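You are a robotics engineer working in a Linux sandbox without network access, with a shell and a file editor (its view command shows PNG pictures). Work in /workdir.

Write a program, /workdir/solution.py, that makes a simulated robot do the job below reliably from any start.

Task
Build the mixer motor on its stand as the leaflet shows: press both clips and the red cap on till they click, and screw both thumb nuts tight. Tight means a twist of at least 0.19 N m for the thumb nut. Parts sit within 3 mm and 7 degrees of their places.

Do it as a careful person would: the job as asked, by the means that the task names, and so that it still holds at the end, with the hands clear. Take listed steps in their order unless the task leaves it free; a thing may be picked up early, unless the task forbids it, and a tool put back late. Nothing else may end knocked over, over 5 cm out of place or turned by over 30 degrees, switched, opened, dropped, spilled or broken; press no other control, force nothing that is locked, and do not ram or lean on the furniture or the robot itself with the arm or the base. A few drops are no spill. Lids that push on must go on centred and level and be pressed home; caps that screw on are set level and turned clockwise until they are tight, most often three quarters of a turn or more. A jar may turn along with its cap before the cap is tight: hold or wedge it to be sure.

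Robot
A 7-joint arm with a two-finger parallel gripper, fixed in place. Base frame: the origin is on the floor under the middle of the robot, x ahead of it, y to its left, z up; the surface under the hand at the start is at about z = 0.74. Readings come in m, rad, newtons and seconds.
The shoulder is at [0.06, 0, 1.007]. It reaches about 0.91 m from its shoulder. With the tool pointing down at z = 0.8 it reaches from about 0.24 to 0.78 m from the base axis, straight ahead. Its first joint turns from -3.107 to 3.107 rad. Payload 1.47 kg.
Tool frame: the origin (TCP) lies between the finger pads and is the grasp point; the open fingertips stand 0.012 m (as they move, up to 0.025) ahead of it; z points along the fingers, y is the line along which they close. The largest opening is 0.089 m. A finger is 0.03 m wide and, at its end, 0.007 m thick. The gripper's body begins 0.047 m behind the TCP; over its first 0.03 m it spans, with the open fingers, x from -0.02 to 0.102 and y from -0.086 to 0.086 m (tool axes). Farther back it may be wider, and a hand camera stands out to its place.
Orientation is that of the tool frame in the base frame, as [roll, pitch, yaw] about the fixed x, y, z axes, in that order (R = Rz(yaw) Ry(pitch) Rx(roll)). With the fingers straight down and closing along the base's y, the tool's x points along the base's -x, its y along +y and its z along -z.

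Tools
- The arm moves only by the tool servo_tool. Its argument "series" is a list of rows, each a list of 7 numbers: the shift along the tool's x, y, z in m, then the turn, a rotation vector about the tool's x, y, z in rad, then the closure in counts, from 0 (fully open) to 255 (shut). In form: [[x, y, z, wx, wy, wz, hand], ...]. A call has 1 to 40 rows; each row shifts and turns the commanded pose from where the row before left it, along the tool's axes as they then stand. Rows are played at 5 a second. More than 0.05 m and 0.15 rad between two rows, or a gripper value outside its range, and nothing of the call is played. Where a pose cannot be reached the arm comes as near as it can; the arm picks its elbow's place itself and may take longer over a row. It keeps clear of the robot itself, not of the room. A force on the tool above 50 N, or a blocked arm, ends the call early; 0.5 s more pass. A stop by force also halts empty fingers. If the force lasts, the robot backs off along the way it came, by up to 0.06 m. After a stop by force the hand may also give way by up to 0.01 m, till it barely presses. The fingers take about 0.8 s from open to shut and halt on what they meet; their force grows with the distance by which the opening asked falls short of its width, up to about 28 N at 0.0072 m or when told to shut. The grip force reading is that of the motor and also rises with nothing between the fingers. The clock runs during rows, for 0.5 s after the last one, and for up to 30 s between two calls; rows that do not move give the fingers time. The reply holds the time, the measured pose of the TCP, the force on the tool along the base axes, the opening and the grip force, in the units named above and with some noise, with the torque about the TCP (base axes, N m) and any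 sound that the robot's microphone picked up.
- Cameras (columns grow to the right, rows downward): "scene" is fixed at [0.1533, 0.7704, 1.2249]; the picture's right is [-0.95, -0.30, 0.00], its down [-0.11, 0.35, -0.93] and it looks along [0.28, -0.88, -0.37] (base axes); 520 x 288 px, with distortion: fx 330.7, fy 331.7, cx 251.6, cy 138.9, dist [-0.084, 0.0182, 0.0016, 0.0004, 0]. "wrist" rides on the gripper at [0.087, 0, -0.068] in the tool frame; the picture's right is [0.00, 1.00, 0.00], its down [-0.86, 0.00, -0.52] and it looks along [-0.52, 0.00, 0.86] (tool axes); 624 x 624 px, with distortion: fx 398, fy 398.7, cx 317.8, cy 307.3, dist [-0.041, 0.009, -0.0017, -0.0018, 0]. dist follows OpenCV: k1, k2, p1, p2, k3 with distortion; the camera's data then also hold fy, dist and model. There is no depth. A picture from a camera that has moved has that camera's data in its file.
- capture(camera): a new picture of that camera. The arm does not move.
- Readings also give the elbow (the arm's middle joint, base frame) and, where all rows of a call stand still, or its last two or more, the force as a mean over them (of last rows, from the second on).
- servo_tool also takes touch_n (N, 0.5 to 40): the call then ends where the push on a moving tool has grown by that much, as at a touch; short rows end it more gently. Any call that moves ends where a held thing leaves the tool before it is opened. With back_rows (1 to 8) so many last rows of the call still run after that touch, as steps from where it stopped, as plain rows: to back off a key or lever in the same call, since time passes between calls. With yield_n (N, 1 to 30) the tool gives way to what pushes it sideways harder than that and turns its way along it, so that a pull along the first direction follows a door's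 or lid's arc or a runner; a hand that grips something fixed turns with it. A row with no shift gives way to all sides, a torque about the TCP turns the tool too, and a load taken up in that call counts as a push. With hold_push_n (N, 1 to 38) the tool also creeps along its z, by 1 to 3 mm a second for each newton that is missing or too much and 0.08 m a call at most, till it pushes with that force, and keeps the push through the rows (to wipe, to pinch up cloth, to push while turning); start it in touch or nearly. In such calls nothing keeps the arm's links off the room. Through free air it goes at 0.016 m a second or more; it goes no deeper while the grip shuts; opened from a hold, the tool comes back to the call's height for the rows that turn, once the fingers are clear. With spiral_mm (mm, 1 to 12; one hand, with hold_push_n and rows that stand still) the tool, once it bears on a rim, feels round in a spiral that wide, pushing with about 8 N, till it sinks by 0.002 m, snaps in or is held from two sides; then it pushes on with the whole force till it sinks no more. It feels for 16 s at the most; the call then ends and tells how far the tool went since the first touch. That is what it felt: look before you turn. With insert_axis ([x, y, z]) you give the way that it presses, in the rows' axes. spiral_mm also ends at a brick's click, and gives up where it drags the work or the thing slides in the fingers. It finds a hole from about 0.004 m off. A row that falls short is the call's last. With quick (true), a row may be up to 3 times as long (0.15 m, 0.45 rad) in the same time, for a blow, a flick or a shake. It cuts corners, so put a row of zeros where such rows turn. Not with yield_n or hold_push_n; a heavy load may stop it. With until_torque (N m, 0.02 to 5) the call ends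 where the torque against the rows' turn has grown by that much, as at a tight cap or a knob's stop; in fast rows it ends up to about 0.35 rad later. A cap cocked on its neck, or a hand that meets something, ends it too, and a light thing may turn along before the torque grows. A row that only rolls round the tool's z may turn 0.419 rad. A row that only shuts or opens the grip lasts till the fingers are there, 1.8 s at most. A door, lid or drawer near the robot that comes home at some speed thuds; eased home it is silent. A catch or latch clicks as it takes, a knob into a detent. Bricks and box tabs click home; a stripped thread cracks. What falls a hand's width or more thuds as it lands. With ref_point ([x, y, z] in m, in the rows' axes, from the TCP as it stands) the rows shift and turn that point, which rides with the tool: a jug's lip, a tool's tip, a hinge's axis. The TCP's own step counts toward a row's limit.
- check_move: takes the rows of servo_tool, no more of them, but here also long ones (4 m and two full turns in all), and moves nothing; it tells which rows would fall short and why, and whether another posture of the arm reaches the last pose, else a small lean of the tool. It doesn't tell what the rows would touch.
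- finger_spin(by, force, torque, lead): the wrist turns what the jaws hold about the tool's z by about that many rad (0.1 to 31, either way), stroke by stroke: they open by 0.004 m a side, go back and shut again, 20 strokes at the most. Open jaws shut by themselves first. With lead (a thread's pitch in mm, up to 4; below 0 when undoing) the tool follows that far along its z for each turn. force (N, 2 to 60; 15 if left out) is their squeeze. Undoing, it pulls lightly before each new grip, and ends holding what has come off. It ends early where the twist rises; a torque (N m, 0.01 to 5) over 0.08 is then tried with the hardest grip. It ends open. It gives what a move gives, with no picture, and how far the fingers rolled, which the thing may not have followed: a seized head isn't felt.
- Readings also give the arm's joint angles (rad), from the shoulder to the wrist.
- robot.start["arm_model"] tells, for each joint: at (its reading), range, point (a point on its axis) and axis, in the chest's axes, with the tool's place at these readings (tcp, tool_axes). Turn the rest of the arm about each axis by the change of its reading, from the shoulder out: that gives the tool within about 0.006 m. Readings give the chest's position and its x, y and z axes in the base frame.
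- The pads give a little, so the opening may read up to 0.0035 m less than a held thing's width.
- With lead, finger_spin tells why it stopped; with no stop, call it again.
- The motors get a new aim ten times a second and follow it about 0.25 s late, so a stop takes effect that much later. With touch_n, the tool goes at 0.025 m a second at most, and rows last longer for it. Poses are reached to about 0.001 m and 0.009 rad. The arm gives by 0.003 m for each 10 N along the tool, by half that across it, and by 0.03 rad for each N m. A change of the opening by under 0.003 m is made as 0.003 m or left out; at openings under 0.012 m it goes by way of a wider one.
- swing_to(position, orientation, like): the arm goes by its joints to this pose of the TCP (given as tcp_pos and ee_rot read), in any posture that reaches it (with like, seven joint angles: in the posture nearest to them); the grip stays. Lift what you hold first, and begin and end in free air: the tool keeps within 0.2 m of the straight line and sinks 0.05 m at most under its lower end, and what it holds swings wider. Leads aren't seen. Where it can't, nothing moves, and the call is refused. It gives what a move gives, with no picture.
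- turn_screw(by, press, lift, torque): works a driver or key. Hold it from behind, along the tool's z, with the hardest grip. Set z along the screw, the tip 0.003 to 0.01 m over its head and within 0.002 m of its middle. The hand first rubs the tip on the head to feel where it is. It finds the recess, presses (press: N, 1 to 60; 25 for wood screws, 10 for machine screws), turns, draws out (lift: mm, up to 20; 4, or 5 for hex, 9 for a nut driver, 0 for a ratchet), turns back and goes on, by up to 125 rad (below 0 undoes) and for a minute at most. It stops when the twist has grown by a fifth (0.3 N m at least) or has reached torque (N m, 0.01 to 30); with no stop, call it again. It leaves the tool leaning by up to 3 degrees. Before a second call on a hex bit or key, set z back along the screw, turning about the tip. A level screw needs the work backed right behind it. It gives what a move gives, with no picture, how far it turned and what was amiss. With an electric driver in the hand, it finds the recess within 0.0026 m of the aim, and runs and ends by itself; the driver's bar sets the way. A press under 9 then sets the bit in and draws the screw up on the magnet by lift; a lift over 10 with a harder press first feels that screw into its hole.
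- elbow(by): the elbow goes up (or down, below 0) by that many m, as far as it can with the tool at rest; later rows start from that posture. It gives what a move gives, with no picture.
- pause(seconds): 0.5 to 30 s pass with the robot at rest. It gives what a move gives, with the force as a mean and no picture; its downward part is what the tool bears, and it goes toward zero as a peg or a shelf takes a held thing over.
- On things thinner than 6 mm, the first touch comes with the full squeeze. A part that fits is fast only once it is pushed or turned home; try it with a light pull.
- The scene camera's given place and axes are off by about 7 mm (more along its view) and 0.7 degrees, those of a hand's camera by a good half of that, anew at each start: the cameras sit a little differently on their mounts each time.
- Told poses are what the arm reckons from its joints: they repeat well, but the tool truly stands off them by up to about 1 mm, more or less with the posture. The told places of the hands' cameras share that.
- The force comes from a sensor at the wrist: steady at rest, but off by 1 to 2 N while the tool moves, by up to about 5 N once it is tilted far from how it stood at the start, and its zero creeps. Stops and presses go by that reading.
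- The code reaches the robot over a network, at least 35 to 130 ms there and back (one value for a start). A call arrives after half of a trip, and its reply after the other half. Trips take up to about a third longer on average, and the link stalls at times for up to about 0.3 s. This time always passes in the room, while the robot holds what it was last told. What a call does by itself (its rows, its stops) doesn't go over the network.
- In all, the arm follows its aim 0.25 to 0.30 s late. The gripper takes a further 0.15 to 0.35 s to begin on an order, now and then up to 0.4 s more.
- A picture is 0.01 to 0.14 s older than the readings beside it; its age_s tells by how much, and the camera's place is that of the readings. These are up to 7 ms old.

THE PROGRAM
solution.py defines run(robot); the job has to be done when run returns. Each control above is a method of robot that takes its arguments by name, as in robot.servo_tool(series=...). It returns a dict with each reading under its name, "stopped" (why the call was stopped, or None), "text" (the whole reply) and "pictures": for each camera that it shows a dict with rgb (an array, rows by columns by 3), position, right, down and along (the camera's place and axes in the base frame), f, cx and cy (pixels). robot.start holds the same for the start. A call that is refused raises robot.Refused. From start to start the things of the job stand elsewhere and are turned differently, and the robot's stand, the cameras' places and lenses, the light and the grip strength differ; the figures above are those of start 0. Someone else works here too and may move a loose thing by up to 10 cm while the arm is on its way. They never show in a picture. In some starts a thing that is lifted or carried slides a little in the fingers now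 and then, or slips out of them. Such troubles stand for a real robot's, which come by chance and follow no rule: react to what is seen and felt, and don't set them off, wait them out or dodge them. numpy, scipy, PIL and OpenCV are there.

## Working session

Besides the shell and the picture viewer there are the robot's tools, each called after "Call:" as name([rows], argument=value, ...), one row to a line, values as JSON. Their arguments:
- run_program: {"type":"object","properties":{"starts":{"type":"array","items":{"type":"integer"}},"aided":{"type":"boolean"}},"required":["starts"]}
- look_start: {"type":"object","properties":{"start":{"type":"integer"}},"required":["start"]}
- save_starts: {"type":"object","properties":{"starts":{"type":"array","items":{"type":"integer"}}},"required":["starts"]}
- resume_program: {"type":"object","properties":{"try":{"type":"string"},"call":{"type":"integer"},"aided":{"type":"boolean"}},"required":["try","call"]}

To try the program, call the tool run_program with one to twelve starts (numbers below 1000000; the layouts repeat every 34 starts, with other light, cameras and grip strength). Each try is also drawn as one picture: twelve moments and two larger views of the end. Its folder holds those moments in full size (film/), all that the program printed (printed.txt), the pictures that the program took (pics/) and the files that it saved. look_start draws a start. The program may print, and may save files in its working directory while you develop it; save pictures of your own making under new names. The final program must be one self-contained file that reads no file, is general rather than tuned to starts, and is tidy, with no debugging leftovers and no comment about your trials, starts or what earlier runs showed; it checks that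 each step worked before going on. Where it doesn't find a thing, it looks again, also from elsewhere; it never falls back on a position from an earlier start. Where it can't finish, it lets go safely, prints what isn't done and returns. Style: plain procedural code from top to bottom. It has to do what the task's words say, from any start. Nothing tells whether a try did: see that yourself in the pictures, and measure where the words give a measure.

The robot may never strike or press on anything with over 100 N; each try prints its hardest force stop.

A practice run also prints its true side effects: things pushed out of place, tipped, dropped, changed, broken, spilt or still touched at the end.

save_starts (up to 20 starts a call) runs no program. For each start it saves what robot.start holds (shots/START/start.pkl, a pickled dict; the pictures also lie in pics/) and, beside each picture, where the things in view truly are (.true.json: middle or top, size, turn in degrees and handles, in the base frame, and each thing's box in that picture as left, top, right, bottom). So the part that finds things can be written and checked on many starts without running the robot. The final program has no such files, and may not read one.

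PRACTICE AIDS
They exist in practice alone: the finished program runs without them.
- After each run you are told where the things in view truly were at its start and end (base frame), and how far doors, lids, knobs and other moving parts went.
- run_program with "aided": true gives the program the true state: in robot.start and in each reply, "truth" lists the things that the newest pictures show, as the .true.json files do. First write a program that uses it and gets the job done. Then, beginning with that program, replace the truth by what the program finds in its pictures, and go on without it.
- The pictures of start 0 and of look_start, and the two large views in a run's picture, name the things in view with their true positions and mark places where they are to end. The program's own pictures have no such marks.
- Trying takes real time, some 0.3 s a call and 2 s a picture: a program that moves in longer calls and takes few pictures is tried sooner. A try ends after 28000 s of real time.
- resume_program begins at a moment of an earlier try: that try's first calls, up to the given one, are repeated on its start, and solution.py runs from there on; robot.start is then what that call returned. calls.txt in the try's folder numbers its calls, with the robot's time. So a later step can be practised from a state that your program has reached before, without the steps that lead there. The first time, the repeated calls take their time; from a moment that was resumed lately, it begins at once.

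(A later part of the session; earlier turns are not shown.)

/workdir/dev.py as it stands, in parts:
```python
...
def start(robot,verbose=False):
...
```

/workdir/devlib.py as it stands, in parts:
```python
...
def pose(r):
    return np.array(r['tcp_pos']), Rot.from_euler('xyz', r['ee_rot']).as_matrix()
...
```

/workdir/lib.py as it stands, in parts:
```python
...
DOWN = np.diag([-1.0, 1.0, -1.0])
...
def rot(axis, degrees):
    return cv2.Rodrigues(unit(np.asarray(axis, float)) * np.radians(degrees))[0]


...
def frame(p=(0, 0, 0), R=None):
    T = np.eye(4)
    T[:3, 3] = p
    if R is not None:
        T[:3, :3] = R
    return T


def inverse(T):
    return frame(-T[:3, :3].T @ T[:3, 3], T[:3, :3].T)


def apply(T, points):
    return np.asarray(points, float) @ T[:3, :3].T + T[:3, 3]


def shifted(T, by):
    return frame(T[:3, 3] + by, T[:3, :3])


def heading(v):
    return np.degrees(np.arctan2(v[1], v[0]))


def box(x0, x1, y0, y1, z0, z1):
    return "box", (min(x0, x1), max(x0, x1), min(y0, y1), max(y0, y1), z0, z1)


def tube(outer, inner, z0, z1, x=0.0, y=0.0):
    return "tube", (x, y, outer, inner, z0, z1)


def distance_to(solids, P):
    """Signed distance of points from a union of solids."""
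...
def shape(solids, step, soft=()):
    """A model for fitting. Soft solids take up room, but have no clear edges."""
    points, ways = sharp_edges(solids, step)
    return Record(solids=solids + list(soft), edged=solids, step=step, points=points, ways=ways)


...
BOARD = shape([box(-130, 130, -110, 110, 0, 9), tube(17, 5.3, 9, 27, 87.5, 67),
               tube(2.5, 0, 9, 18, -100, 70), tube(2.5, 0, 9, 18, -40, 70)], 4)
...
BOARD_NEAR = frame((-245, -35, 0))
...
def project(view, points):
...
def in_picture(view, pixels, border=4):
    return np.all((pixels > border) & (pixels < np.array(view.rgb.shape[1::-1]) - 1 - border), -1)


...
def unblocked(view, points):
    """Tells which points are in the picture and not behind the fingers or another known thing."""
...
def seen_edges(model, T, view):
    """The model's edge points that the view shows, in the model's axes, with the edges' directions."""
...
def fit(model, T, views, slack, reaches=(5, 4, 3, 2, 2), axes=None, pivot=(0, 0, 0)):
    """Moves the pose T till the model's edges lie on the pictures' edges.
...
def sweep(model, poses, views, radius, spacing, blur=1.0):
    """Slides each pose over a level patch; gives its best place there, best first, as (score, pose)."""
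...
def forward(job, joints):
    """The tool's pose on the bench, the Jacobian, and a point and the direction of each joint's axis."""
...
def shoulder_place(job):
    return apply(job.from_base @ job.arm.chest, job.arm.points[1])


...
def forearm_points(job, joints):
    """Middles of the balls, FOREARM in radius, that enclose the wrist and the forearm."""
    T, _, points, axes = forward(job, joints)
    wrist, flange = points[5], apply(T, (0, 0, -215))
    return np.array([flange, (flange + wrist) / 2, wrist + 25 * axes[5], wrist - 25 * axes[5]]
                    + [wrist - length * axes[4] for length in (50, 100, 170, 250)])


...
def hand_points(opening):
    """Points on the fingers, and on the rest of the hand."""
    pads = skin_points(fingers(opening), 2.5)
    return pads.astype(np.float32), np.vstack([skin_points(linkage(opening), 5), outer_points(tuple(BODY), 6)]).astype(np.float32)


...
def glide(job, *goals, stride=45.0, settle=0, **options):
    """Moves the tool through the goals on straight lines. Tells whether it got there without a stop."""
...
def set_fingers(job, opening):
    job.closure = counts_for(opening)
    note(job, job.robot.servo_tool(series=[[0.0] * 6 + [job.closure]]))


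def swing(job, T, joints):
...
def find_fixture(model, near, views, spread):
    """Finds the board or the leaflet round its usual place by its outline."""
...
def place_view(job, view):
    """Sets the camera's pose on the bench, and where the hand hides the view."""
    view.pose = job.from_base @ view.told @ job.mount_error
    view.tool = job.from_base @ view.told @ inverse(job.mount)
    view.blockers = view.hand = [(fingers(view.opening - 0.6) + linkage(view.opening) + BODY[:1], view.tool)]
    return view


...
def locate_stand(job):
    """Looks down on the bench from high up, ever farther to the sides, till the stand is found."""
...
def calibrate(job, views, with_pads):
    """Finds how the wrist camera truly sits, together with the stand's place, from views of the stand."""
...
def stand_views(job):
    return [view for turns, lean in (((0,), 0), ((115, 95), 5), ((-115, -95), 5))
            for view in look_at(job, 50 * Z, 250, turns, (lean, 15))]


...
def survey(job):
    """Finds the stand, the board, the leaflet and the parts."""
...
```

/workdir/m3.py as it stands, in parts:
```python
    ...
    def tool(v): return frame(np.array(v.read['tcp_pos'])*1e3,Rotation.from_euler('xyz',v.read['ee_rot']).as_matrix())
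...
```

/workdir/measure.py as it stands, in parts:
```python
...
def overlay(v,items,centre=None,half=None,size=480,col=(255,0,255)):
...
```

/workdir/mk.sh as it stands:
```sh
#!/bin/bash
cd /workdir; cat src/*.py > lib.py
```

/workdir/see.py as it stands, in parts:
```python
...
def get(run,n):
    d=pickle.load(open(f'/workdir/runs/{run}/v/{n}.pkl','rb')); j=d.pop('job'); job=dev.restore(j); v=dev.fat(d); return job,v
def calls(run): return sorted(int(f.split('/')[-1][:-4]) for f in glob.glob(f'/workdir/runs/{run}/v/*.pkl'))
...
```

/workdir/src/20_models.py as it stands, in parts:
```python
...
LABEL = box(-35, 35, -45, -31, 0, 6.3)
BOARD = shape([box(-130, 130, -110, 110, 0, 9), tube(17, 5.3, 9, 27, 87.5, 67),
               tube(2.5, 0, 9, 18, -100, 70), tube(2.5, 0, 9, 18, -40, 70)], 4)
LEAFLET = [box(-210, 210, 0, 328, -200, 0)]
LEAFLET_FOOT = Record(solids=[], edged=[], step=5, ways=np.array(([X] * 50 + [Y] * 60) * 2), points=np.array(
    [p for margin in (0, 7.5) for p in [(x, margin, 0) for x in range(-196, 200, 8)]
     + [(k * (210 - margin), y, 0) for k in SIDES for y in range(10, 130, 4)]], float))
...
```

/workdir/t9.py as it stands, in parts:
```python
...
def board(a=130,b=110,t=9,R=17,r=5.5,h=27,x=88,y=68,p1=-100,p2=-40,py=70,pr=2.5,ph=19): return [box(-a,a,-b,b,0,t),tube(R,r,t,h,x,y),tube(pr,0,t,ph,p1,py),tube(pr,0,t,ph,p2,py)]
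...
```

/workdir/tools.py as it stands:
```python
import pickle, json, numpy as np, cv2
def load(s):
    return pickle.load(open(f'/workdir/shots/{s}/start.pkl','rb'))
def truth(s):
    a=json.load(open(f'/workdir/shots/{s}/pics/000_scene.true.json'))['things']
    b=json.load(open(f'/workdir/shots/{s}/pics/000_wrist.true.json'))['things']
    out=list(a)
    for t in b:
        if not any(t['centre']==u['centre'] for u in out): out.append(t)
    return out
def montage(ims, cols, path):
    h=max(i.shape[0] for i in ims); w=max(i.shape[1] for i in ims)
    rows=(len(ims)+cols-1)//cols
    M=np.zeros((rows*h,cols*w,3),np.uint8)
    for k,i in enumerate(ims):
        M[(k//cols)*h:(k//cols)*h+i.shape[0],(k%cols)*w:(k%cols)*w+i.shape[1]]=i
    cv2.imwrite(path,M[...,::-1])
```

```bash
cd /workdir && cat > pr.sh <<'EOF'
#!/bin/bash
sed 's/  */ /g' /workdir/runs/$1/printed.txt | cut -c1-${2:-200}
EOF
chmod +x pr.sh; ./pr.sh 012_start4 260
```

```text
== checkpoint 6 at call 155
[155 219s] plan choke 2.02 w 10.6 lean 1.81 1.81 lift 0.0 seat
[158 224s] refit choke 0.71 [2.02 2.56] [-214.37 -183.58 9.02] 0.0
[160 225s] refit choke 0.7 [0.73 1.79] [-214.47 -183.42 10.36] 0.83
[162 228s] down -0.3 False 8.85
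[163 229s] grip 10.8 10.6 27.9 [-0.2 -0.1 -0.4]
[169 235s] hold 0.54 0.9 [0.16 0.13 0.15] [-0.03 0.18 -0.07] 10.8
[169 235s] host 0.64 [0.39 0.19 1.07] 0.05
[171 238s] set lift 0 short 0.55 True [-0.3 -0.5 0. ] [-20.66 0.71 111.63]
[176 242s] host 0.65 [0.78 0.21 0.66] 0.19
[176 242s] inspect choke 0.53 0.94 [0.21 0.71 0.38] [0.58 2.15]
== checkpoint 7 at call 176
[176 242s] plan choke 1.67 w 10.6 lean 0.0 0.0 lift 0.0 seat
[180 247s] refit choke 0.56 [3.87 0. ] [-311.83 144.92 9.02] 0.0
[180 247s] plan choke 1.65 w 10.6 lean 0.0 0.0 lift 0.0 seat
[183 249s] refit choke 0.51 [0.26 0. ] [-311.99 144.72 9. ] 0.0
[185 250s] refit choke 0.59 [1. 0.] [-312.64 145.5 8.99] 0.0
[187 253s] down -0.04 False 6.7
[188 254s] grip 10.8 10.6 27.7 [ 0. -0.5 -0.2]
[194 262s] hold 0.63 0.83 [-1.43 -0.19 0.58] [-0.02 -3.41 -0.11] 10.8
[194 262s] host 0.56 [0.34 0.21 0.87] 0.0
[196 264s] set lift 11.76 short -0.39 False [-0.4 -0.4 0.1] [ 21.31 0.29 122.25]
[201 268s] host 0.65 [0.5 0.16 0.73] 0.09
[201 268s] inspect choke 0.47 0.73 [-0.3 0.03 -2.68] [2.74 1.58]
== checkpoint 8 at call 201
[201 268s] plan brush 4.35 w 8 lean 10.0 10.0 lift 0.0 seat
[204 272s] refit brush 0.77 [0.73 0.64] [103.94 1.06 7.99] 0.0
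[206 274s] refit brush 0.76 [0.68 0.14] [103.92 1.02 8.15] 0.0
[208 277s] down 0.02 False 6.27
[209 278s] grip 7.9 8 27.8 [ 0. -0.6 -0.6]
[215 287s] hold 0.6 0.0 [-0.64 0. -0.22] [-0. -0.32 -0.01] 7.9
[215 287s] host 0.65 [0.63 0.13 1.48] 0.15
[217 290s] set lift 0 short -0.48 True [-1. -0.5 0.7] [ 1.16 -20.61 111.07]
[222 294s] host 0.7 [ 0.52 -0.23 1.22] 0.29
[222 294s] inspect brush 0.73 0.0 [0.12 0.09 0.72] [0.75 0.78]
== checkpoint 9 at call 222
[222 294s] plan brush 3.43 w 8 lean 0.0 0.0 lift 0.0 seat
[225 299s] refit brush 0.76 [0.3 1.24] [-400.66 -106.34 7.96] 0.0
[227 301s] refit brush 0.7 [1.15 1.42] [-400.67 -106.06 9.13] 0.51
[229 303s] down 0.09 False 7.71
[230 304s] grip 7.9 8 27.5 [ 0.1 -0.4 -0.5]
[236 310s] hold 0.6 0.0 [-0.33 0.13 0.11] [-0.05 -0.45 -0.08] 7.9
[236 310s] host 0.68 [ 0.72 -0.1 1.5 ] 0.3
[238 313s] set lift 0 short -0.03 True [ 0.2 -0.6 -0.2] [ 0.43 21.08 111.46]
[243 317s] host 0.71 [0.56 0.29 1.1 ] 0.02
[243 317s] inspect brush 0.78 0.0 [ 0.45 -0.04 0.73] [0.78 1.69]
== checkpoint 10 at call 243
[243 317s] plan clip 3.54 w 17.6 lean 10.0 10.0 lift 0.0 seat
[246 321s] refit clip 0.79 [0.99 0.75] [-78.83 50.39 6.34] 0.0
[248 322s] refit clip 0.79 [1.02 0.82] [-78.78 50.4 6.33] 0.0
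[250 325s] down -0.51 False 1.9
[251 327s] grip 17.6 17.6 27.6 [ 0.5 -0.5 -1.7]
[257 333s] hold 0.64 0.28 [-0.2 -0.07 0.25] [0.04 0.95 0.08] 17.6
[257 333s] host 0.59 [0.56 0.63 1.73] 0.02
[259 336s] set lift 0 short 0.5 True [-0.3 -1. -0.1] [ 0.43 -21.61 117.23]
[260 337s] push 6 [ 0.36 -21.54 117.23] [-0.3, -1.2, 0.1] 17.6 
[261 338s] push 10 [ 0.36 -21.54 117.23] [-0.8, -1.3, 0.3] 17.6 
[262 340s] push 15 [ 0.46 -21.1 116.82] [-6.0, -4.4, 13.5] 17.6 
 [263] servo_tool {'heard': 'snap'}
[263 340s] push 20 [ 0.35 -21.48 115.42] [-13.2, -8.2, 26.2] 17.6 
[264 341s] push 25 [ 0.4 -18.89 109.22] [-9.0, -5.7, 26.9] 17.6 
[265 342s] push 30 [ 0.57 -18.26 107.12] [-13.9, -8.0, 36.7] 17.6 
[270 348s] host 0.68 [0.49 0.04 1.64] 0.19
[270 348s] inspect clip 0.71 0.59 [-0.06 0.76 0.06] [0.78 0.29]
== checkpoint 11 at call 270
[270 348s] plan clip 1.31 w 17.6 lean 0.0 0.0 lift 0.0 seat
[273 351s] refit clip 0.75 [0.98 0.16] [-185.1 -104.89 16.11] 0.0
[275 352s] refit clip 0.74 [0.89 0.28] [-185.01 -104.91 16.19] 0.0
[277 355s] down -0.26 False 0.27
[278 356s] grip 17.6 17.6 28.1 [ 0.3 -1. 0.2]
[284 364s] hold 0.59 0.08 [-0.84 -0.32 0.05] [ 0.1 -0. 0.03] 17.6
[284 364s] host 0.62 [ 0.35 -0.29 1.09] 0.06
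[286 366s] set lift 0 short 0.65 True [-0.3 -1. -0.3] [ 0.52 21.56 116.73]
[287 368s] push 6 [ 0.38 21.84 116.73] [-0.8, -1.4, 0.2] 17.6 
[288 369s] push 10 [ 0.31 21.91 116.73] [-1.6, -1.9, 0.6] 17.6 
[289 370s] push 15 [ 0.41 22.48 116.32] [-5.9, -4.3, 11.7] 17.6 
 [290] servo_tool {'heard': 'snap'}
[290 371s] push 20 [ 0.27 22.06 115.02] [-12.3, -6.6, 23.4] 17.6 
[291 372s] push 25 [ 0.16 23.72 111.2 ] [-2.2, -1.0, 2.2] 17.6 
[292 373s] push 30 [ 0.11 23.8 111.12] [-3.9, -1.1, 11.8] 17.6 
[297 379s] host 0.66 [0.7 0.22 1.25] -0.19
[297 379s] inspect clip 0.68 0.0 [ 0.02 -0.84 0.97] [1.26 0.4 ]
== checkpoint 12 at call 297
[297 379s] plan bridge 9.38 w 34 lean 25.0 25.0 lift 0.16 seat
[300 385s] refit bridge 0.67 [0.81 0.04] [296.28 171.53 16.46] 0.0
[302 386s] refit bridge 0.61 [0.67 0.08] [296.56 171.42 16.96] 0.0
[304 389s] down 0.26 False -2.59
[305 391s] grip 33.7 34 28.0 [-0.9 -0.9 0.4]
[311 401s] hold 0.56 0.5 [-0.3 -0. 0.1] [ 0.02 -0.38 0.11] 33.7
[311 401s] host 0.69 [-0.21 -0.03 -0.69] -0.0
[313 406s] set lift 0.05 short 2.26 True [ 0.3 -0.3 -2.4] [ -0.29 0.08 111.61]
[318 410s] host 0.72 [-0.24 -0.08 -0.72] -0.0
[318 410s] inspect bridge 0.64 0.27 [-0.11 0.42 2.31] [2.34 0.8 ]
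== checkpoint 13 at call 318
[318 410s] plan bearing 6.19 w 26 lean 0.0 0.0 lift 3.7 seat
[321 415s] refit bearing 0.79 [0.64 0. ] [ 37.57 -118.59 4.01] 0.0
[323 416s] refit bearing 0.69 [0.38 0. ] [ 37.75 -118.86 4.76] 0.0
[325 418s] down -0.18 False 2.22
[326 420s] grip 25.3 26 28.1 [ 0. -0.5 -0.7]
[332 425s] hold 0.56 0.65 [-0.04 -0.03 -0.17] [-0.01 -0.92 0. ] 25.3
[332 425s] host 0.64 [0.38 0.22 1.67] -0.0
[334 428s] set lift 4.45 short 0.9 False [-0.1 -0.7 -0.7] [ 0.15 0.29 144.52]
[339 433s] host 0.62 [0.4 0.23 1.26] -0.0
[339 433s] inspect bearing 0.71 0.0 [-0.64 0.07 -0.54] [0.78 1.07]
== checkpoint 14 at call 339
[339 433s] plan red cap 1.35 w 40 lean 0.0 0.0 lift 0.0 seat
[342 437s] refit red cap 0.86 [1.04 1.28] [-263.78 1.15 15.02] 1.28
[344 439s] refit red cap 0.81 [0.46 0. ] [-263.55 0.98 15.68] 0.0
[346 442s] down 4.56 True 0.66
Traceback (most recent call last):
 File "solution.py", line 19, in run
 fit_part(job,seat)
 ~~~~~~~~^^^^^^^^^^
 File "/workdir/lib.py", line 1528, in fit_part
 take(job, part, move, pick)
 ~~~~^^^^^^^^^^^^^^^^^^^^^^^
 File "/workdir/lib.py", line 1444, in take
 give_up(f"something is in the way of the fingers at the {kind.name}")
 ~~~~~~~^^^^^^^^^^^^^^^^^^^^^^^^^^^^^^^^^^^^^^^^^^^^^^^^^^^^^^^^^^^^^^
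 File "/workdir/lib.py", line 657, in give_up
 raise RuntimeError(why)
RuntimeError: something is in the way of the fingers at the red cap
 .
```

```bash
cd /workdir && export OMP_NUM_THREADS=1 && grep -E '^\[(34[0-9]|26[0-5])\]' runs/012_start4/log.txt | cut -c1-200; python see.py 012_start4 342:cap:50 344:cap:50 344 297:clip:25 337:bearing:45 339:bearing:45
```

```text
[260] servo_tool 1 {'touch_n': 6} t=337.4 rt=165 p=[0.5012, 0.2544, 0.8875] F=[-0.3, -1.2, 0.1] M=[0.09, 0.1, -0.03] w=0.0176 g=28.1 q=[0.548, 0.351, -0.007, 1.792, -0.045, 1.185, -0.227] {'stopped in
[261] servo_tool 1 {'touch_n': 10} t=338.5 rt=168 p=[0.5012, 0.2544, 0.8875] F=[-0.8, -1.3, 0.3] M=[0.06, 0.09, -0.03] w=0.0176 g=27.7 q=[0.546, 0.351, -0.005, 1.792, -0.047, 1.185, -0.227] {'stopped 
[262] servo_tool 1 {'touch_n': 15} t=339.5 rt=170 p=[0.5015, 0.2546, 0.8871] F=[-6.0, -4.4, 13.5] M=[0.02, 0.17, -0.03] w=0.0176 g=28.1 q=[0.546, 0.351, -0.005, 1.794, -0.047, 1.178, -0.227] 
[263] servo_tool 1 {'touch_n': 20} t=340.4 rt=172 p=[0.5012, 0.2544, 0.8857] F=[-13.2, -8.2, 26.2] M=[-0.03, 0.33, -0.02] w=0.0176 g=28.0 q=[0.545, 0.354, -0.003, 1.794, -0.047, 1.178, -0.227] {'heard
[264] servo_tool 1 {'touch_n': 25} t=341.4 rt=174 p=[0.5029, 0.2561, 0.8795] F=[-9.0, -5.7, 26.9] M=[-0.04, 0.31, -0.02] w=0.0176 g=27.4 q=[0.546, 0.363, -0.003, 1.799, -0.047, 1.155, -0.223] 
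[265] servo_tool 1 {'touch_n': 30} t=342.4 rt=177 p=[0.5032, 0.2562, 0.8774] F=[-13.9, -8.0, 36.7] M=[0.13, 0.11, -0.01] w=0.0176 g=27.9 q=[0.543, 0.36, -0.002, 1.813, -0.045, 1.134, -0.225] 
[340] servo_tool 1  t=434.3 rt=317 p=[0.4611, 0.2659, 0.9957] F=[-0.1, -0.7, -0.7] M=[0.12, -0.03, 0.0] w=0.0513 g=0.1 q=[0.625, 0.017, -0.033, 1.939, -0.016, 1.18, 1.119] {'mean force': [-0.13, -0.62
[341] swing_to   t=436.9 rt=319 p=[0.2769, 0.467, 0.8446] F=[0.1, -0.8, -0.6] M=[0.14, 0.01, 0.0] w=0.0513 g=0.0 q=[1.112, 0.304, 0.024, 2.028, -0.005, 0.813, 1.92] 
[342] capture
[343] servo_tool 2  t=439.0 rt=321 p=[0.3292, 0.4557, 0.7991] F=[-0.3, -0.6, -0.3] M=[0.1, -0.05, 0.0] w=0.0513 g=0.1 q=[1.033, 0.415, 0.002, 2.016, 0.012, 0.689, 1.806] 
[344] capture
[345] servo_tool 1  t=440.0 rt=323 p=[0.3293, 0.4557, 0.799] F=[0.0, -0.8, -0.5] M=[0.12, -0.01, 0.0] w=0.0513 g=0.0 q=[1.042, 0.424, -0.003, 2.0, 0.0, 0.712, 1.819] 
[346] servo_tool 1 {'touch_n': 3.0} t=441.9 rt=325 p=[0.3295, 0.4559, 0.7781] F=[0.2, -1.8, -0.7] M=[0.09, -0.01, -0.02] w=0.0513 g=0.1 q=[1.04, 0.468, -0.003, 2.004, 0.0, 0.665, 1.82] {'stopped in ro
[347] servo_tool 1  t=442.7 rt=325 p=[0.3285, 0.4554, 0.7987] F=[-0.3, -0.4, -0.5] M=[0.08, -0.05, 0.0] w=0.0513 g=0.0 q=[1.031, 0.417, 0.003, 2.016, 0.012, 0.691, 1.808] 
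```

View /workdir/tmp/see.png

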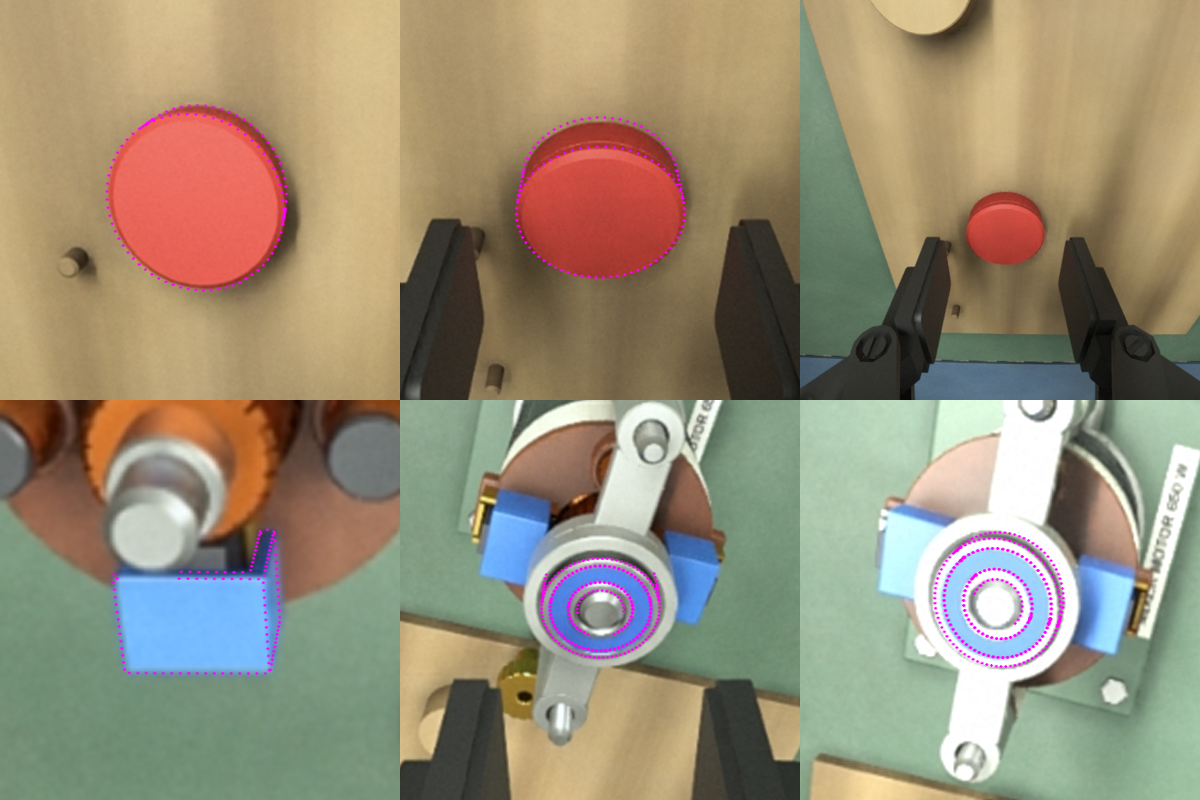

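```bash
cd /workdir && export OMP_NUM_THREADS=1 && cat > t15.py <<'EOF'
from see import *
job,_=get('012_start4',342)
print(job.board.round(2))
ims=[]
for n in (11,13,15):
    _,v=get('011_start4',n); place_view(job,v)
    ims.append(overlay(v,[(BOARD,job.board)],np.array([312,312.]),312,420))
montage(ims,3,'tmp/see.png')
EOF
python t15.py
```

```text
[[   1.      0.     -0.   -244.89]
 [  -0.      1.     -0.    -34.68]
 [   0.      0.      1.      0.69]
 [   0.      0.      0.      1.  ]]
```

View /workdir/tmp/see.png

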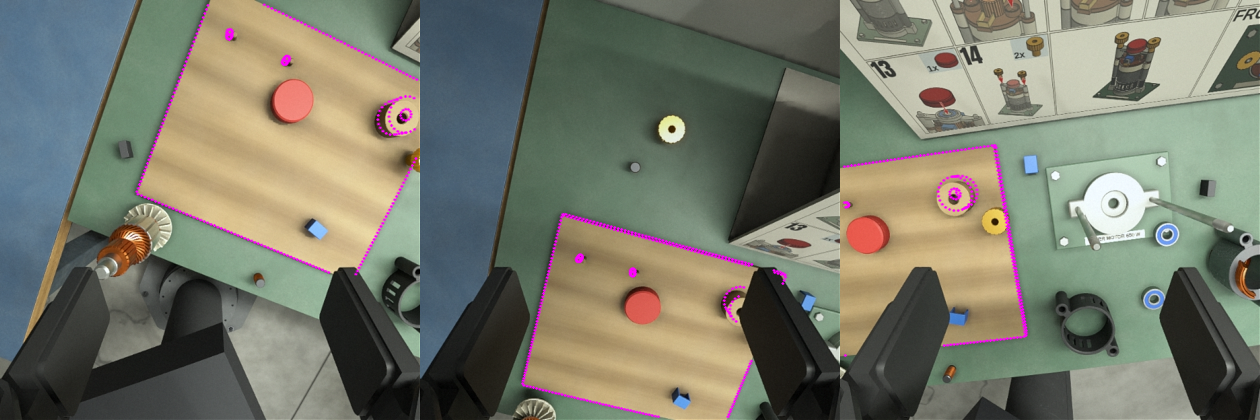

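```bash
cd /workdir && export OMP_NUM_THREADS=1 && tail -8 measure.py && cat > t15.py <<'EOF'
from see import *; from measure import fitparams; from data import survey
job,_=get('012_start4',342)
V=[get('012_start4',n)[1] for n in calls('012_start4')]+[get('011_start4',n)[1] for n in calls('011_start4') if n>21]
ims=[]
for c,h in (((87.5,67,20),30),((-40,70,14),14),((-100,70,14),14)):
    c=apply(job.board,c)
    W=sorted([v for v in V if in_picture(v,project(v,c),30) and unblocked(v,c[None])[0]],key=lambda v:np.linalg.norm(v.pose[:3,3]-c))[:8:2]
    for v in W: ims.append(overlay(v,[(BOARD,job.board)],project(v,c),h*398/np.linalg.norm(v.pose[:3,3]-c),260))
montage(ims,4,'tmp/see.png')
EOF
python t15.py
```

```text
    print({k:(round(float(v),1) if sd[6+i]<0.5 else f'{v:.1f}?') for i,(k,v) in enumerate(par.items())},T[:3,3].round(1),round(heading(T[:3,0]),1),'viewshift',np.abs(sh).max().round(2))
    return par,T,shape(fn(**par),step*1.5)
def tri(views,pix):
    A=np.zeros((3,3));b=np.zeros(3)
    for v,p in zip(views,pix):
        d=unit(on_level(v,[p],0)[0]-v.pose[:3,3]); M=np.eye(3)-np.outer(d,d); A+=M;b+=M@v.pose[:3,3]
    return np.linalg.solve(A,b)
X0=[-0.25,-0.92,1.19,8.66,6.58,-2.48]; X1=[-1.16,1.13,2.88,-6.23,4.21,0.72]
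```

View /workdir/tmp/see.png

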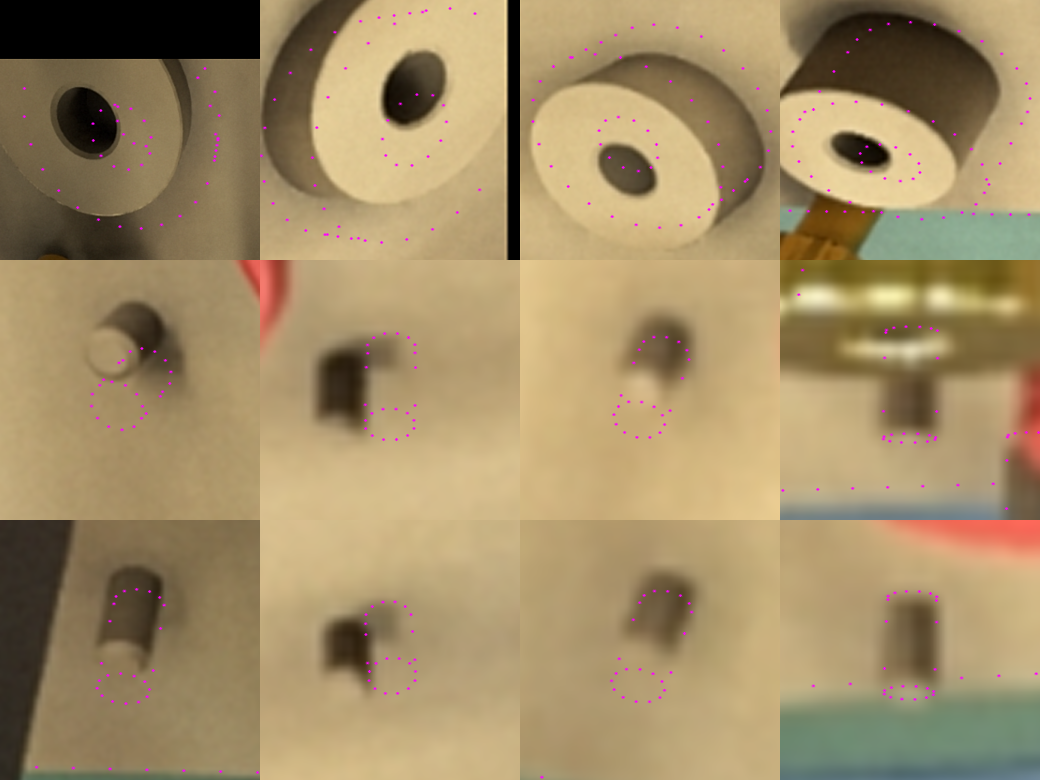

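```bash
cd /workdir && export OMP_NUM_THREADS=1 && cat > t15.py <<'EOF'
from see import *; from measure import fitparams; import data
RING=shape([tube(17,5.3,9,27)],1.5); PEG=shape([tube(2.5,0,9,18)],0.8)
def go(name,job,V):
    out=f'{name} board {job.board[:2,3].round(1)} {heading(job.board[:3,0]):.1f} '
    for m,c in ((RING,(87.5,67,0)),(PEG,(-40,70,0)),(PEG,(-100,70,0))):
        T=job.board@frame(c); cc=apply(T,(0,0,18))
        W=sorted([v for v in V if in_picture(v,project(v,cc),20) and unblocked(v,cc[None])[0]],key=lambda v:np.linalg.norm(v.pose[:3,3]-cc))[:5]
        s,T=sweep(m,[T],W,25,0.5)[0]; T,mt=fit(m,T,W,(2,2,0.5,0,0,0),(3,2,2))
        out+=f' | {(inverse(job.board)@T)[:3,3].round(1)} {s:.2f} {mt:.2f}'
    print(out)
for r in ('011_start4','011_start2'):
    job,_=get(r,25); V=[place_view(job,get(r,n)[1]) for n in calls(r)[:10]]; go(r,job,V)
for s in (0,1,7,10,11,15,16,21,25,26,30,31,32):
    job,V=data.survey(s); job.board=find_fixture(BOARD,BOARD_NEAR,V,25); go(s,job,V)
EOF
python t15.py
```

```text
011_start4 board [-244.9  -34.7] -0.1  | [84.9 61.8  0.4] 0.59 0.69 | [-35.3  69.7   0.2] 0.16 0.56 | [-95.1  69.9   0.1] 0.14 0.54
011_start2 board [-244.8  -35.2] 0.0  | [84.9 61.8  0.3] 0.57 0.70 | [-35.3  70.    0.1] 0.17 0.55 | [-95.3  69.8   0.1] 0.12 0.53
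0 board [-245.   -34.8] -0.1  | [85.  62.1  0.3] 0.59 0.71 | [-62.2  57.6   0. ] 0.15 0.26 | [-95.6  69.8   0.1] 0.14 0.53
1 board [-245.1  -34.8] -0.0  | [85.2 62.   0.7] 0.57 0.77 | [-35.1  70.1   0.2] 0.19 0.64 | [-95.3  70.1   0.1] 0.18 0.64
7 board [-244.9  -35.6] 0.1  | [84.8 62.5  0.1] 0.59 0.66 | [-35.2  70.4   0.2] 0.16 0.48 | [-95.3  70.5   0. ] 0.15 0.53
10 board [-244.9  -34.3] -0.2  | [84.6 61.8  0.2] 0.59 0.70 | [-35.5  70.1   0.1] 0.15 0.56 | [-95.6  69.8   0. ] 0.15 0.56
11 board [-250.9  -58.3] -1.5  | [85.1 62.3  0.4] 0.59 0.77 | [-54.   74.8  -0. ] 0.14 0.21 | [-95.3  70.1   0.1] 0.14 0.61
15 board [-245.   -35.3] 0.0  | [85.  62.2  0.3] 0.60 0.74 | [-35.1  69.9   0.1] 0.14 0.61 | [-95.2  69.9   0. ] 0.15 0.58
16 board [-245.   -34.7] -0.1  | [84.7 62.3 -0.1] 0.56 0.70 | [-35.4  70.    0.2] 0.20 0.61 | [-95.4  69.8   0.1] 0.17 0.56
21 board [-245.2  -35.1] -0.0  | [85.  62.3  0.1] 0.56 0.71 | [-35.2  69.9   0.1] 0.16 0.56 | [-95.3  69.7   0.1] 0.14 0.55
25 board [-245.   -34.7] -0.2  | [85.  62.1  0.1] 0.59 0.68 | [-35.4  70.    0.2] 0.12 0.51 | [-95.4  69.9   0.1] 0.12 0.50
26 board [-245.6  -34.8] -0.1  | [85.2 62.1 -0.1] 0.48 0.57 | [-35.7  70.4   0.1] 0.16 0.54 | [-90.3  69.3   0. ] 0.16 0.26
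30 board [-270.7  -45. ] -1.8  | [85.2 61.9  0.2] 0.51 0.56 | [-51.7  64.6  -0. ] 0.14 0.36 | [-95.3  69.7   0. ] 0.16 0.52
31 board [-245.   -35.2] -0.0  | [84.8 62.2  0.3] 0.59 0.78 | [-35.2  70.2   0.1] 0.15 0.59 | [-98.3  46.6   0. ] 0.19 0.26
32 board [-245.  -35.] 0.0  | [85.1 62.   0.2] 0.61 0.71 | [-35.4  69.7   0.1] 0.15 0.50 | [-95.4  70.    0.1] 0.14 0.50
```

```bash
cd /workdir && export OMP_NUM_THREADS=1 && sed -i 's/tube(17, 5.3, 9, 27, 87.5, 67)/tube(17, 5.3, 9, 27, 85, 62)/; s/tube(2.5, 0, 9, 18, -100, 70), tube(2.5, 0, 9, 18, -40, 70)/tube(2.5, 0, 9, 18, -95.3, 70), tube(2.5, 0, 9, 18, -35.3, 70)/' src/20_models.py && ./mk.sh && cat > t16.py <<'EOF'
from see import *
for r in ('011_start4','012_start4'):
  for n in calls(r):
    job,v=get(r,n)
    if n<21: continue
    P,W=seen_edges(LEAFLET_FOOT,job.leaflet,v)
    if len(P)>60:
        s,T=sweep(LEAFLET_FOOT,[job.leaflet@frame(R=rot(job.leaflet[2,:3],a)) for a in (-1,0,1)],[v],8,1)[0]
        T,m=fit(LEAFLET_FOOT,T,[v],(3,3,0.1,0,0,1))
        if m>0.4: print(n,len(P),(T[:3,3]-job.leaflet[:3,3]).round(1),round(heading(T[:3,0]),1),round(m,2),end=' | ')
print(job.leaflet.round(2))
EOF
python t16.py; grep -E '^\[(29[7-9]|30[0-9]|31[01])\]' runs/012_start4/log.txt | cut -c1-190;  ls runs/012_start4/film
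```

```text
25 77 [-6.3  0.6  0. ] -0.0 0.6 | 35 193 [-0.1  0.8 -0. ] -0.1 0.46 | 39 69 [-7.   1.4 -0. ] -0.2 0.63 | 44 100 [-3.6  0.7  0. ] -0.1 0.61 | 48 160 [ 3.7  0.7 -0. ] 0.0 0.51 | 61 133 [ 3.6 -0.2  0. ] -0.0 0.55 | 63 64 [-4.   0.4  0. ] -0.0 0.61 | 68 83 [ 8.6 -0.3  0. ] -0.0 0.78 | 70 135 [-1.7 -0.2 -0. ] -0.0 0.63 | 83 95 [-8.6 -0.2 -0. ] 0.1 0.55 | 85 61 [-4.  -0.5 -0. ] 0.0 0.8 | 90 92 [-1.4  0.1 -0. ] 0.0 0.74 | 92 108 [ 1.3 -0.1  0. ] 0.0 0.56 | 104 97 [-8.6 -0.4 -0. ] 0.1 0.47 | 106 74 [-6.  -0.2 -0. ] 0.0 0.79 | 111 94 [-1.1  0.  -0. ] 0.0 0.71 | 113 110 [ 1.2 -0.1  0. ] 0.0 0.56 | 125 96 [-10.1  -0.4  -0. ] 0.2 0.47 | 127 71 [-8.  -0.6 -0. ] 0.0 0.8 | 132 90 [ 0.5 -0.1 -0. ] 0.0 0.73 | 134 105 [1.6 0.  0. ] 0.1 0.53 | 146 98 [-7.4 -0.3  0. ] 0.0 0.48 | 148 63 [-0.4 -0.2 -0. ] 0.0 0.79 | 153 97 [-1.  -0.4 -0. ] 0.0 0.75 | 155 110 [4.9 0.1 0. ] 0.0 0.57 | 167 132 [ 9.1 -0.4  0. ] 0.0 0.55 | 169 90 [-6.  -0.2 -0. ] -0.0 0.82 | 174 104 [ 1.2 -0.2 -0. ] 0.0 0.71 | 176 135 [ 3.6 -0.1  0. ] 0.0 0.51 | 192 128 [ 1.3  2.6 -0. ] -0.7 0.5 | 194 117 [ 3.4  3.1 -0. ] -0.8 0.69 | 199 116 [3.9 2.9 0. ] -0.8 0.7 | 201 131 [ 2.5  2.7 -0. ] -0.8 0.5 | 213 220 [-5.5  3.   0. ] -0.8 0.44 | 220 220 [-5.1  3.4 -0. ] -0.8 0.41 | 222 220 [-5.1  3.3  0. ] -0.8 0.49 | 234 88 [ 7.   2.9 -0. ] -0.8 0.74 | 236 80 [ 7.   2.5 -0. ] -0.7 0.54 | 241 90 [3.5 2.7 0. ] -0.7 0.57 | 243 97 [-7.   2.7 -0. ] -0.8 0.71 | 246 129 [ 5.   2.5 -0. ] -0.8 0.52 | 284 76 [ 7.   2.5 -0. ] -0.8 0.53 | 295 81 [ 7.   2.6 -0. ] -0.7 0.54 | 309 108 [-4.3  3.1 -0. ] -0.8 0.7 | 311 129 [-6.5  3.1  0. ] -0.8 0.67 | 316 141 [-6.3  3.   0. ] -0.8 0.66 | 318 121 [-4.6  3.1  0. ] -0.8 0.68 | 330 98 [-5.8  3.   0. ] -0.8 0.62 | 332 116 [-8.2  3.   0. ] -0.8 0.58 | 337 126 [-6.6  3.   0. ] -0.8 0.56 | 339 108 [-5.9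  3.5  0. ] -0.8 0.6 | [[ 1.    0.   -0.   25.06]
 [-0.    0.6  -0.8  92.75]
 [-0.    0.8   0.6   5.45]
 [ 0.    0.    0.    1.  ]]
[297] capture
[298] servo_tool 1  t=382.8 rt=246 p=[0.5239, 0.2344, 0.9569] F=[-0.2, -0.9, -0.7] M=[0.14, -0.03, 0.0] w=0.0455 g=0.1 q=[0.471, 0.175, -0.003, 1.859, 0.0, 1.108, -0.321] {'mean force': [-0.
[299] swing_to   t=385.0 rt=248 p=[0.8254, 0.1088, 0.8365] F=[-0.8, -0.9, 0.4] M=[0.12, -0.1, 0.01] w=0.0455 g=0.1 q=[0.066, 1.063, 0.002, 0.902, 0.398, 0.908, -1.025] 
[300] capture
[301] servo_tool 2  t=386.2 rt=250 p=[0.8401, 0.1732, 0.815] F=[-1.1, -0.7, 1.1] M=[0.07, -0.11, -0.02] w=0.0455 g=0.1 q=[0.15, 1.318, -0.007, 0.508, 0.344, 1.009, -0.876] 
[302] capture
[303] servo_tool 1  t=387.3 rt=251 p=[0.84, 0.1733, 0.8144] F=[-1.1, -0.9, 0.6] M=[0.1, -0.12, -0.01] w=0.0455 g=0.0 q=[0.15, 1.316, -0.005, 0.513, 0.346, 1.007, -0.878] 
[304] servo_tool 1 {'touch_n': 3.0} t=389.0 rt=253 p=[0.8395, 0.1742, 0.7867] F=[-1.1, -0.7, 0.2] M=[0.1, -0.14, -0.01] w=0.0455 g=0.0 q=[0.15, 1.358, 0.002, 0.515, 0.346, 0.963, -0.892] 
[305] servo_tool 1  t=390.8 rt=254 p=[0.8395, 0.1736, 0.7864] F=[-0.9, -0.9, 0.4] M=[0.11, -0.1, 0.01] w=0.0337 g=28.0 q=[0.15, 1.358, 0.002, 0.517, 0.346, 0.963, -0.892] {'mean force': [-0.
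[306] servo_tool 3  t=392.1 rt=256 p=[0.8399, 0.1728, 0.8258] F=[-1.1, -0.6, -0.6] M=[0.09, -0.14, -0.01] w=0.0337 g=28.0 q=[0.147, 1.306, 0.0, 0.501, 0.335, 1.03, -0.869] 
[307] servo_tool 3  t=394.3 rt=258 p=[0.8201, 0.1688, 0.9376] F=[-1.1, -0.6, 0.3] M=[0.06, -0.12, -0.02] w=0.0337 g=27.9 q=[0.143, 1.019, -0.003, 0.703, 0.326, 1.108, -0.845] 
[308] swing_to   t=398.7 rt=263 p=[0.4396, 0.2689, 0.9655] F=[0.5, -0.2, -2.9] M=[-0.02, -0.09, 0.0] w=0.0337 g=27.7 q=[0.703, -0.124, 0.066, 2.262, -0.511, 0.89, 1.477] 
[309] capture
[310] servo_tool 2  t=400.7 rt=266 p=[0.5048, 0.2742, 0.9445] F=[0.5, -0.5, -3.0] M=[0.01, -0.09, 0.02] w=0.0337 g=28.0 q=[0.651, 0.068, 0.028, 2.112, -0.536, 0.819, 1.422] 
[311] capture
00_0s.png
01_27s.png
02_70s.png
03_95s.png
04_114s.png
05_142s.png
06_166s.png
07_208s.png
08_248s.png
09_309s.png
10_361s.png
11_443s.png
```

```bash
cd /workdir && export OMP_NUM_THREADS=1 && grep -E '^\[(17[7-9]|18[0-9]|19[01])\]' runs/012_start4/log.txt | cut -c1-200; cat > t16.py <<'EOF'
from see import *; import re
job,_=get('012_start4',180); print(shoulder_place(job).round())
face=[box(-210,210,0,328,-1,0)]; B=inverse(job.leaflet); prev=None
for l in open('runs/012_start4/log.txt'):
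    m=re.match(r'\[(\d+)\] (\w+).*q=(\[.*?\])',l)
    if m and 175<=int(m[1])<=191:
        q=np.array(eval(m[3])); 
        if prev is not None:
          best=[]
          for qq in np.linspace(prev,q,15):
            T,_,P,A=forward(job,qq); H=apply(T,hand_points(20)[1])
            line=np.linspace(P[3],P[5],20)
            best.append((distance_to(face,apply(B,H)).min(),distance_to(face,apply(B,forearm_points(job,qq))).min(),distance_to(face,apply(B,line)).min()))
          print(m[1],m[2],np.min(best,0).round(),T[:3,3].round(),P[3].round(),P[5].round())
        prev=q
EOF
python t16.py
```

```text
[177] servo_tool 1  t=243.7 rt=38 p=[0.5473, 0.2796, 0.9846] F=[-0.1, -0.3, -0.3] M=[0.04, -0.02, 0.0] w=0.0224 g=0.0 q=[0.541, 0.291, -0.007, 1.621, -0.035, 1.218, -1.813] {'mean force': [0.01, -0.21
[178] swing_to   t=245.8 rt=40 p=[0.4525, 0.5813, 0.8993] F=[-0.6, -0.6, -0.1] M=[0.1, -0.11, 0.0] w=0.0224 g=0.1 q=[0.958, 1.005, 0.051, 0.712, -0.049, 1.426, -1.363] 
[179] servo_tool 2  t=246.9 rt=41 p=[0.4531, 0.5811, 0.841] F=[-0.4, -0.3, -0.2] M=[0.07, -0.08, 0.0] w=0.0224 g=0.1 q=[0.976, 1.011, 0.003, 0.869, -0.007, 1.264, -1.375] 
[180] capture
[181] servo_tool 1  t=248.2 rt=44 p=[0.4531, 0.5813, 0.8413] F=[-0.3, -0.4, -0.3] M=[0.06, -0.06, 0.0] w=0.0224 g=0.0 q=[0.976, 1.009, 0.003, 0.873, -0.007, 1.26, -1.375] {'mean force': [-0.34, -0.32,
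[182] servo_tool 1  t=249.1 rt=45 p=[0.4542, 0.578, 0.8412] F=[-0.4, -0.3, -0.2] M=[0.07, -0.07, 0.0] w=0.0224 g=0.0 q=[0.97, 0.995, 0.003, 0.895, -0.007, 1.251, -1.381] 
[183] capture
[184] servo_tool 2  t=250.4 rt=47 p=[0.4006, 0.5879, 0.7966] F=[0.1, -0.3, -0.4] M=[0.05, 0.01, 0.0] w=0.0224 g=0.1 q=[1.035, 0.927, 0.019, 1.148, -0.017, 1.065, -1.304] 
[185] capture
[186] servo_tool 1  t=251.4 rt=49 p=[0.4005, 0.5892, 0.7967] F=[-0.3, -0.3, -0.2] M=[0.06, -0.05, 0.0] w=0.0224 g=0.0 q=[1.035, 0.93, 0.019, 1.141, -0.016, 1.068, -1.304] 
[187] servo_tool 1 {'touch_n': 3.0} t=253.0 rt=50 p=[0.4003, 0.589, 0.7713] F=[-0.2, -0.3, -0.3] M=[0.06, -0.03, 0.0] w=0.0224 g=0.1 q=[1.033, 0.969, 0.023, 1.15, -0.021, 1.023, -1.302] 
[188] servo_tool 1  t=254.3 rt=51 p=[0.4014, 0.5891, 0.7714] F=[0.0, -0.5, -0.2] M=[0.08, -0.01, 0.0] w=0.0108 g=27.7 q=[1.031, 0.97, 0.023, 1.145, -0.021, 1.025, -1.302] {'mean force': [0.0, -0.38, -
[189] servo_tool 3  t=255.5 rt=52 p=[0.4014, 0.5892, 0.8111] F=[0.0, -0.7, -0.1] M=[0.12, -0.01, 0.0] w=0.0108 g=27.8 q=[1.028, 0.915, 0.03, 1.127, -0.024, 1.098, -1.3] 
[190] servo_tool 2  t=256.7 rt=54 p=[0.4008, 0.5884, 0.8588] F=[-0.3, -0.6, -0.7] M=[0.09, -0.05, 0.0] w=0.0108 g=27.4 q=[1.025, 0.864, 0.037, 1.079, -0.03, 1.199, -1.299] 
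[191] swing_to   t=259.0 rt=56 p=[0.5881, 0.2406, 0.9563] F=[-0.4, -0.6, -0.1] M=[0.1, -0.07, 0.0] w=0.0108 g=28.2 q=[0.436, 0.38, -0.012, 1.574, 0.007, 1.187, -1.936] 
[-133. -512.  268.]
177 servo_tool [160. 322. 400.] [ 15.  30. 246.] [-100. -382.  534.] [-12. -45. 492.]
178 swing_to [ 17. 174. 242.] [-264.  177.  161.] [-182. -241.  381.] [-250.  102.  408.]
179 servo_tool [ 33. 143. 209.] [-264.  177.  102.] [-185. -241.  379.] [-251.  103.  349.]
181 servo_tool [ 33. 143. 209.] [-264.  177.  102.] [-185. -241.  380.] [-251.  102.  349.]
182 servo_tool [ 31. 142. 209.] [-260.  176.  103.] [-183. -243.  384.] [-247.  101.  350.]
184 servo_tool [ 31. 142. 209.] [-307.  145.   58.] [-199. -255.  402.] [-286.   71.  304.]
186 servo_tool [ 69. 170. 221.] [-307.  146.   58.] [-199. -254.  401.] [-287.   72.  305.]
187 servo_tool [ 67. 160. 207.] [-307.  145.   32.] [-200. -249.  391.] [-287.   72.  278.]
188 servo_tool [ 65. 159. 207.] [-306.  146.   33.] [-199. -249.  391.] [-286.   73.  280.]
189 servo_tool [ 65. 159. 207.] [-307.  146.   72.] [-197. -256.  405.] [-286.   73.  319.]
190 servo_tool [ 72. 175. 228.] [-307.  145.  120.] [-195. -263.  419.] [-286.   72.  366.]
191 swing_to [ 15. 173. 247.] [ 72.  30. 218.] [ -78. -365.  521.] [ 45. -41. 465.]
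```

```bash
cd /workdir && cp solution.py exp_main.py && cat > solution.py <<'EOF'
def run(robot):
    print(' '*3000+'.')
EOF
```

```text
(no output)
```

Call:
resume_program(try="012_start4", call=180)

```text
start 4: the program ran to its end; ended at 247 s after 0 calls; force stops 0; side effects: none; picture: runs/013_start4/film.png
truly, at the start (base frame, m): motor bearing middle [0.525, 0.2, 0.75], turned -38.0 degrees; motor bearing middle [0.459, 0.158, 0.744], turned 134.0 degrees; mixer armature middle [0.149, 0.395, 0.81], turned 168.0 degrees; air baffle middle [0.392, 0.205, 0.755], turned 86.0 degrees; wound stator middle [0.55, 0.117, 0.767], turned -118.0 degrees; insulating collar middle [0.632, -0.004, 0.749], turned 163.0 degrees; brush plate middle [0.747, 0.058, 0.746], turned 151.0 degrees; motor brush middle [0.591, 0.196, 0.748], turned -54.0 degrees; copper choke middle [0.235, 0.291, 0.749], turned -119.0 degrees; bearing bridge middle [0.847, 0.181, 0.757], turned -151.0 degrees; brush clip middle [0.311, 0.325, 0.755], turned 118.0 degrees; thumb nut middle [0.432, 0.354, 0.763], turned -97.0 degrees; brush clip middle [0.496, 0.361, 0.746], turned -137.0 degrees; thumb nut middle [0.446, 0.607, 0.754], turned 116.0 degrees; bearing cap middle [0.33, 0.456, 0.756], turned 28.0 degrees; motor parts board middle [0.318, 0.417, 0.753], turned -45.0 degrees
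truly, at the end (base frame, m): motor bearing middle [0.459, 0.158, 0.744], turned 134.0 degrees; mixer armature middle [0.516, 0.268, 0.817], turned 141.0 degrees; air baffle middle [0.516, 0.268, 0.777], turned 135.0 degrees; wound stator middle [0.516, 0.268, 0.81], turned -45.0 degrees; insulating collar middle [0.516, 0.269, 0.837], turned 135.0 degrees; brush plate middle [0.517, 0.269, 0.852], turned 135.0 degrees; motor brush middle [0.591, 0.196, 0.748], turned -54.0 degrees; copper choke middle [0.398, 0.593, 0.749], turned 61.0 degrees; bearing bridge middle [0.847, 0.181, 0.757], turned -151.0 degrees; brush clip middle [0.311, 0.325, 0.755], turned 118.0 degrees; thumb nut middle [0.432, 0.354, 0.763], turned -97.0 degrees; brush clip middle [0.496, 0.361, 0.746], turned -137.0 degrees; thumb nut middle [0.446, 0.607, 0.754], turned 116.0 degrees; bearing cap middle [0.33, 0.456, 0.756], turned 28.0 degrees; motor parts board middle [0.318, 0.417, 0.753], turned -45.0 degrees; motor leaflet middle [0.664, 0.392, 0.873], turned -46.0 degrees
                                                                                                                                                                                                                                                                                                                                                                                                                                                                                                                                                                                                                                                                                                                                                                                                                                                                                                                                                                                                                                                                                                                                                                                                                                                                                                                                                                               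                                                                                                                                                                                                                                                                                                                                                                                                                                                                                                                                                                                                                                                                                                                                                                                                                                                                                                                                                                                                                                                                                                                                                                                                                   .
```

```bash
cd /workdir && cat > solution.py <<'EOF'
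import sys; sys.path.insert(0,'/workdir')
from lib import *
import dev, pickle
np.set_printoptions(suppress=True,linewidth=200)
def run(robot):
    job=dev.start(robot)
    V=[locate_stand(job)]
    V+=stand_views(job)
    calibrate(job,V,False); calibrate(job,V,True)
    set_fingers(job,22.4)
    q0=np.array([0.541, 0.291, -0.007, 1.621, -0.035, 1.218, -1.813]); q1=np.array([0.958, 1.005, 0.051, 0.712, -0.049, 1.426, -1.363])
    T=forward(job,q0)[0]; glide(job,shifted(job.aim,60*Z)); swing(job,T,q0)
    for q in np.linspace(q0,q1,9)[1:]:
        ok=glide(job,forward(job,q)[0],touch_n=2)
        print(job.tool[:3,3].round(),job.joints,job.reply['contact_force'],job.reply['moment'],ok)
        if not ok: break
    glide(job,shifted(job.aim,30*Z-30*Y),T)
    R=DOWN@rot(Z,90)
    glide(job,frame((0,0,260),R))
    # stud at (38,0): probes in tool x,y ; other stud 76 mm along tool y
    for x,y in [(88,0),(88,20),(88,30),(88,45),(110,0),(116,0),(60,0),(60,15),(60,25),(45,0)]:
        best=None
        for s in (1,-1):
            p=np.array([38.*s,0,0])-R@np.array([x,y,0.]); other=R.T@(np.array([-38.*s,0,0])-p)
            if other[1]>y: best=p
        T=frame(best+Z*135,R)
        glide(job,frame((*job.aim[:2,3],200),R),frame((*T[:2,3],200),R),T)
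        ok=glide(job,shifted(T,-70*Z),touch_n=3)
        print(x,y,'stud top at tool z',round(job.tool[2,3]-148,1),ok)
    glide(job,frame((*job.aim[:2,3],200),R))
    print(' '*3000+'.')
EOF
```

```text
(no output)
```

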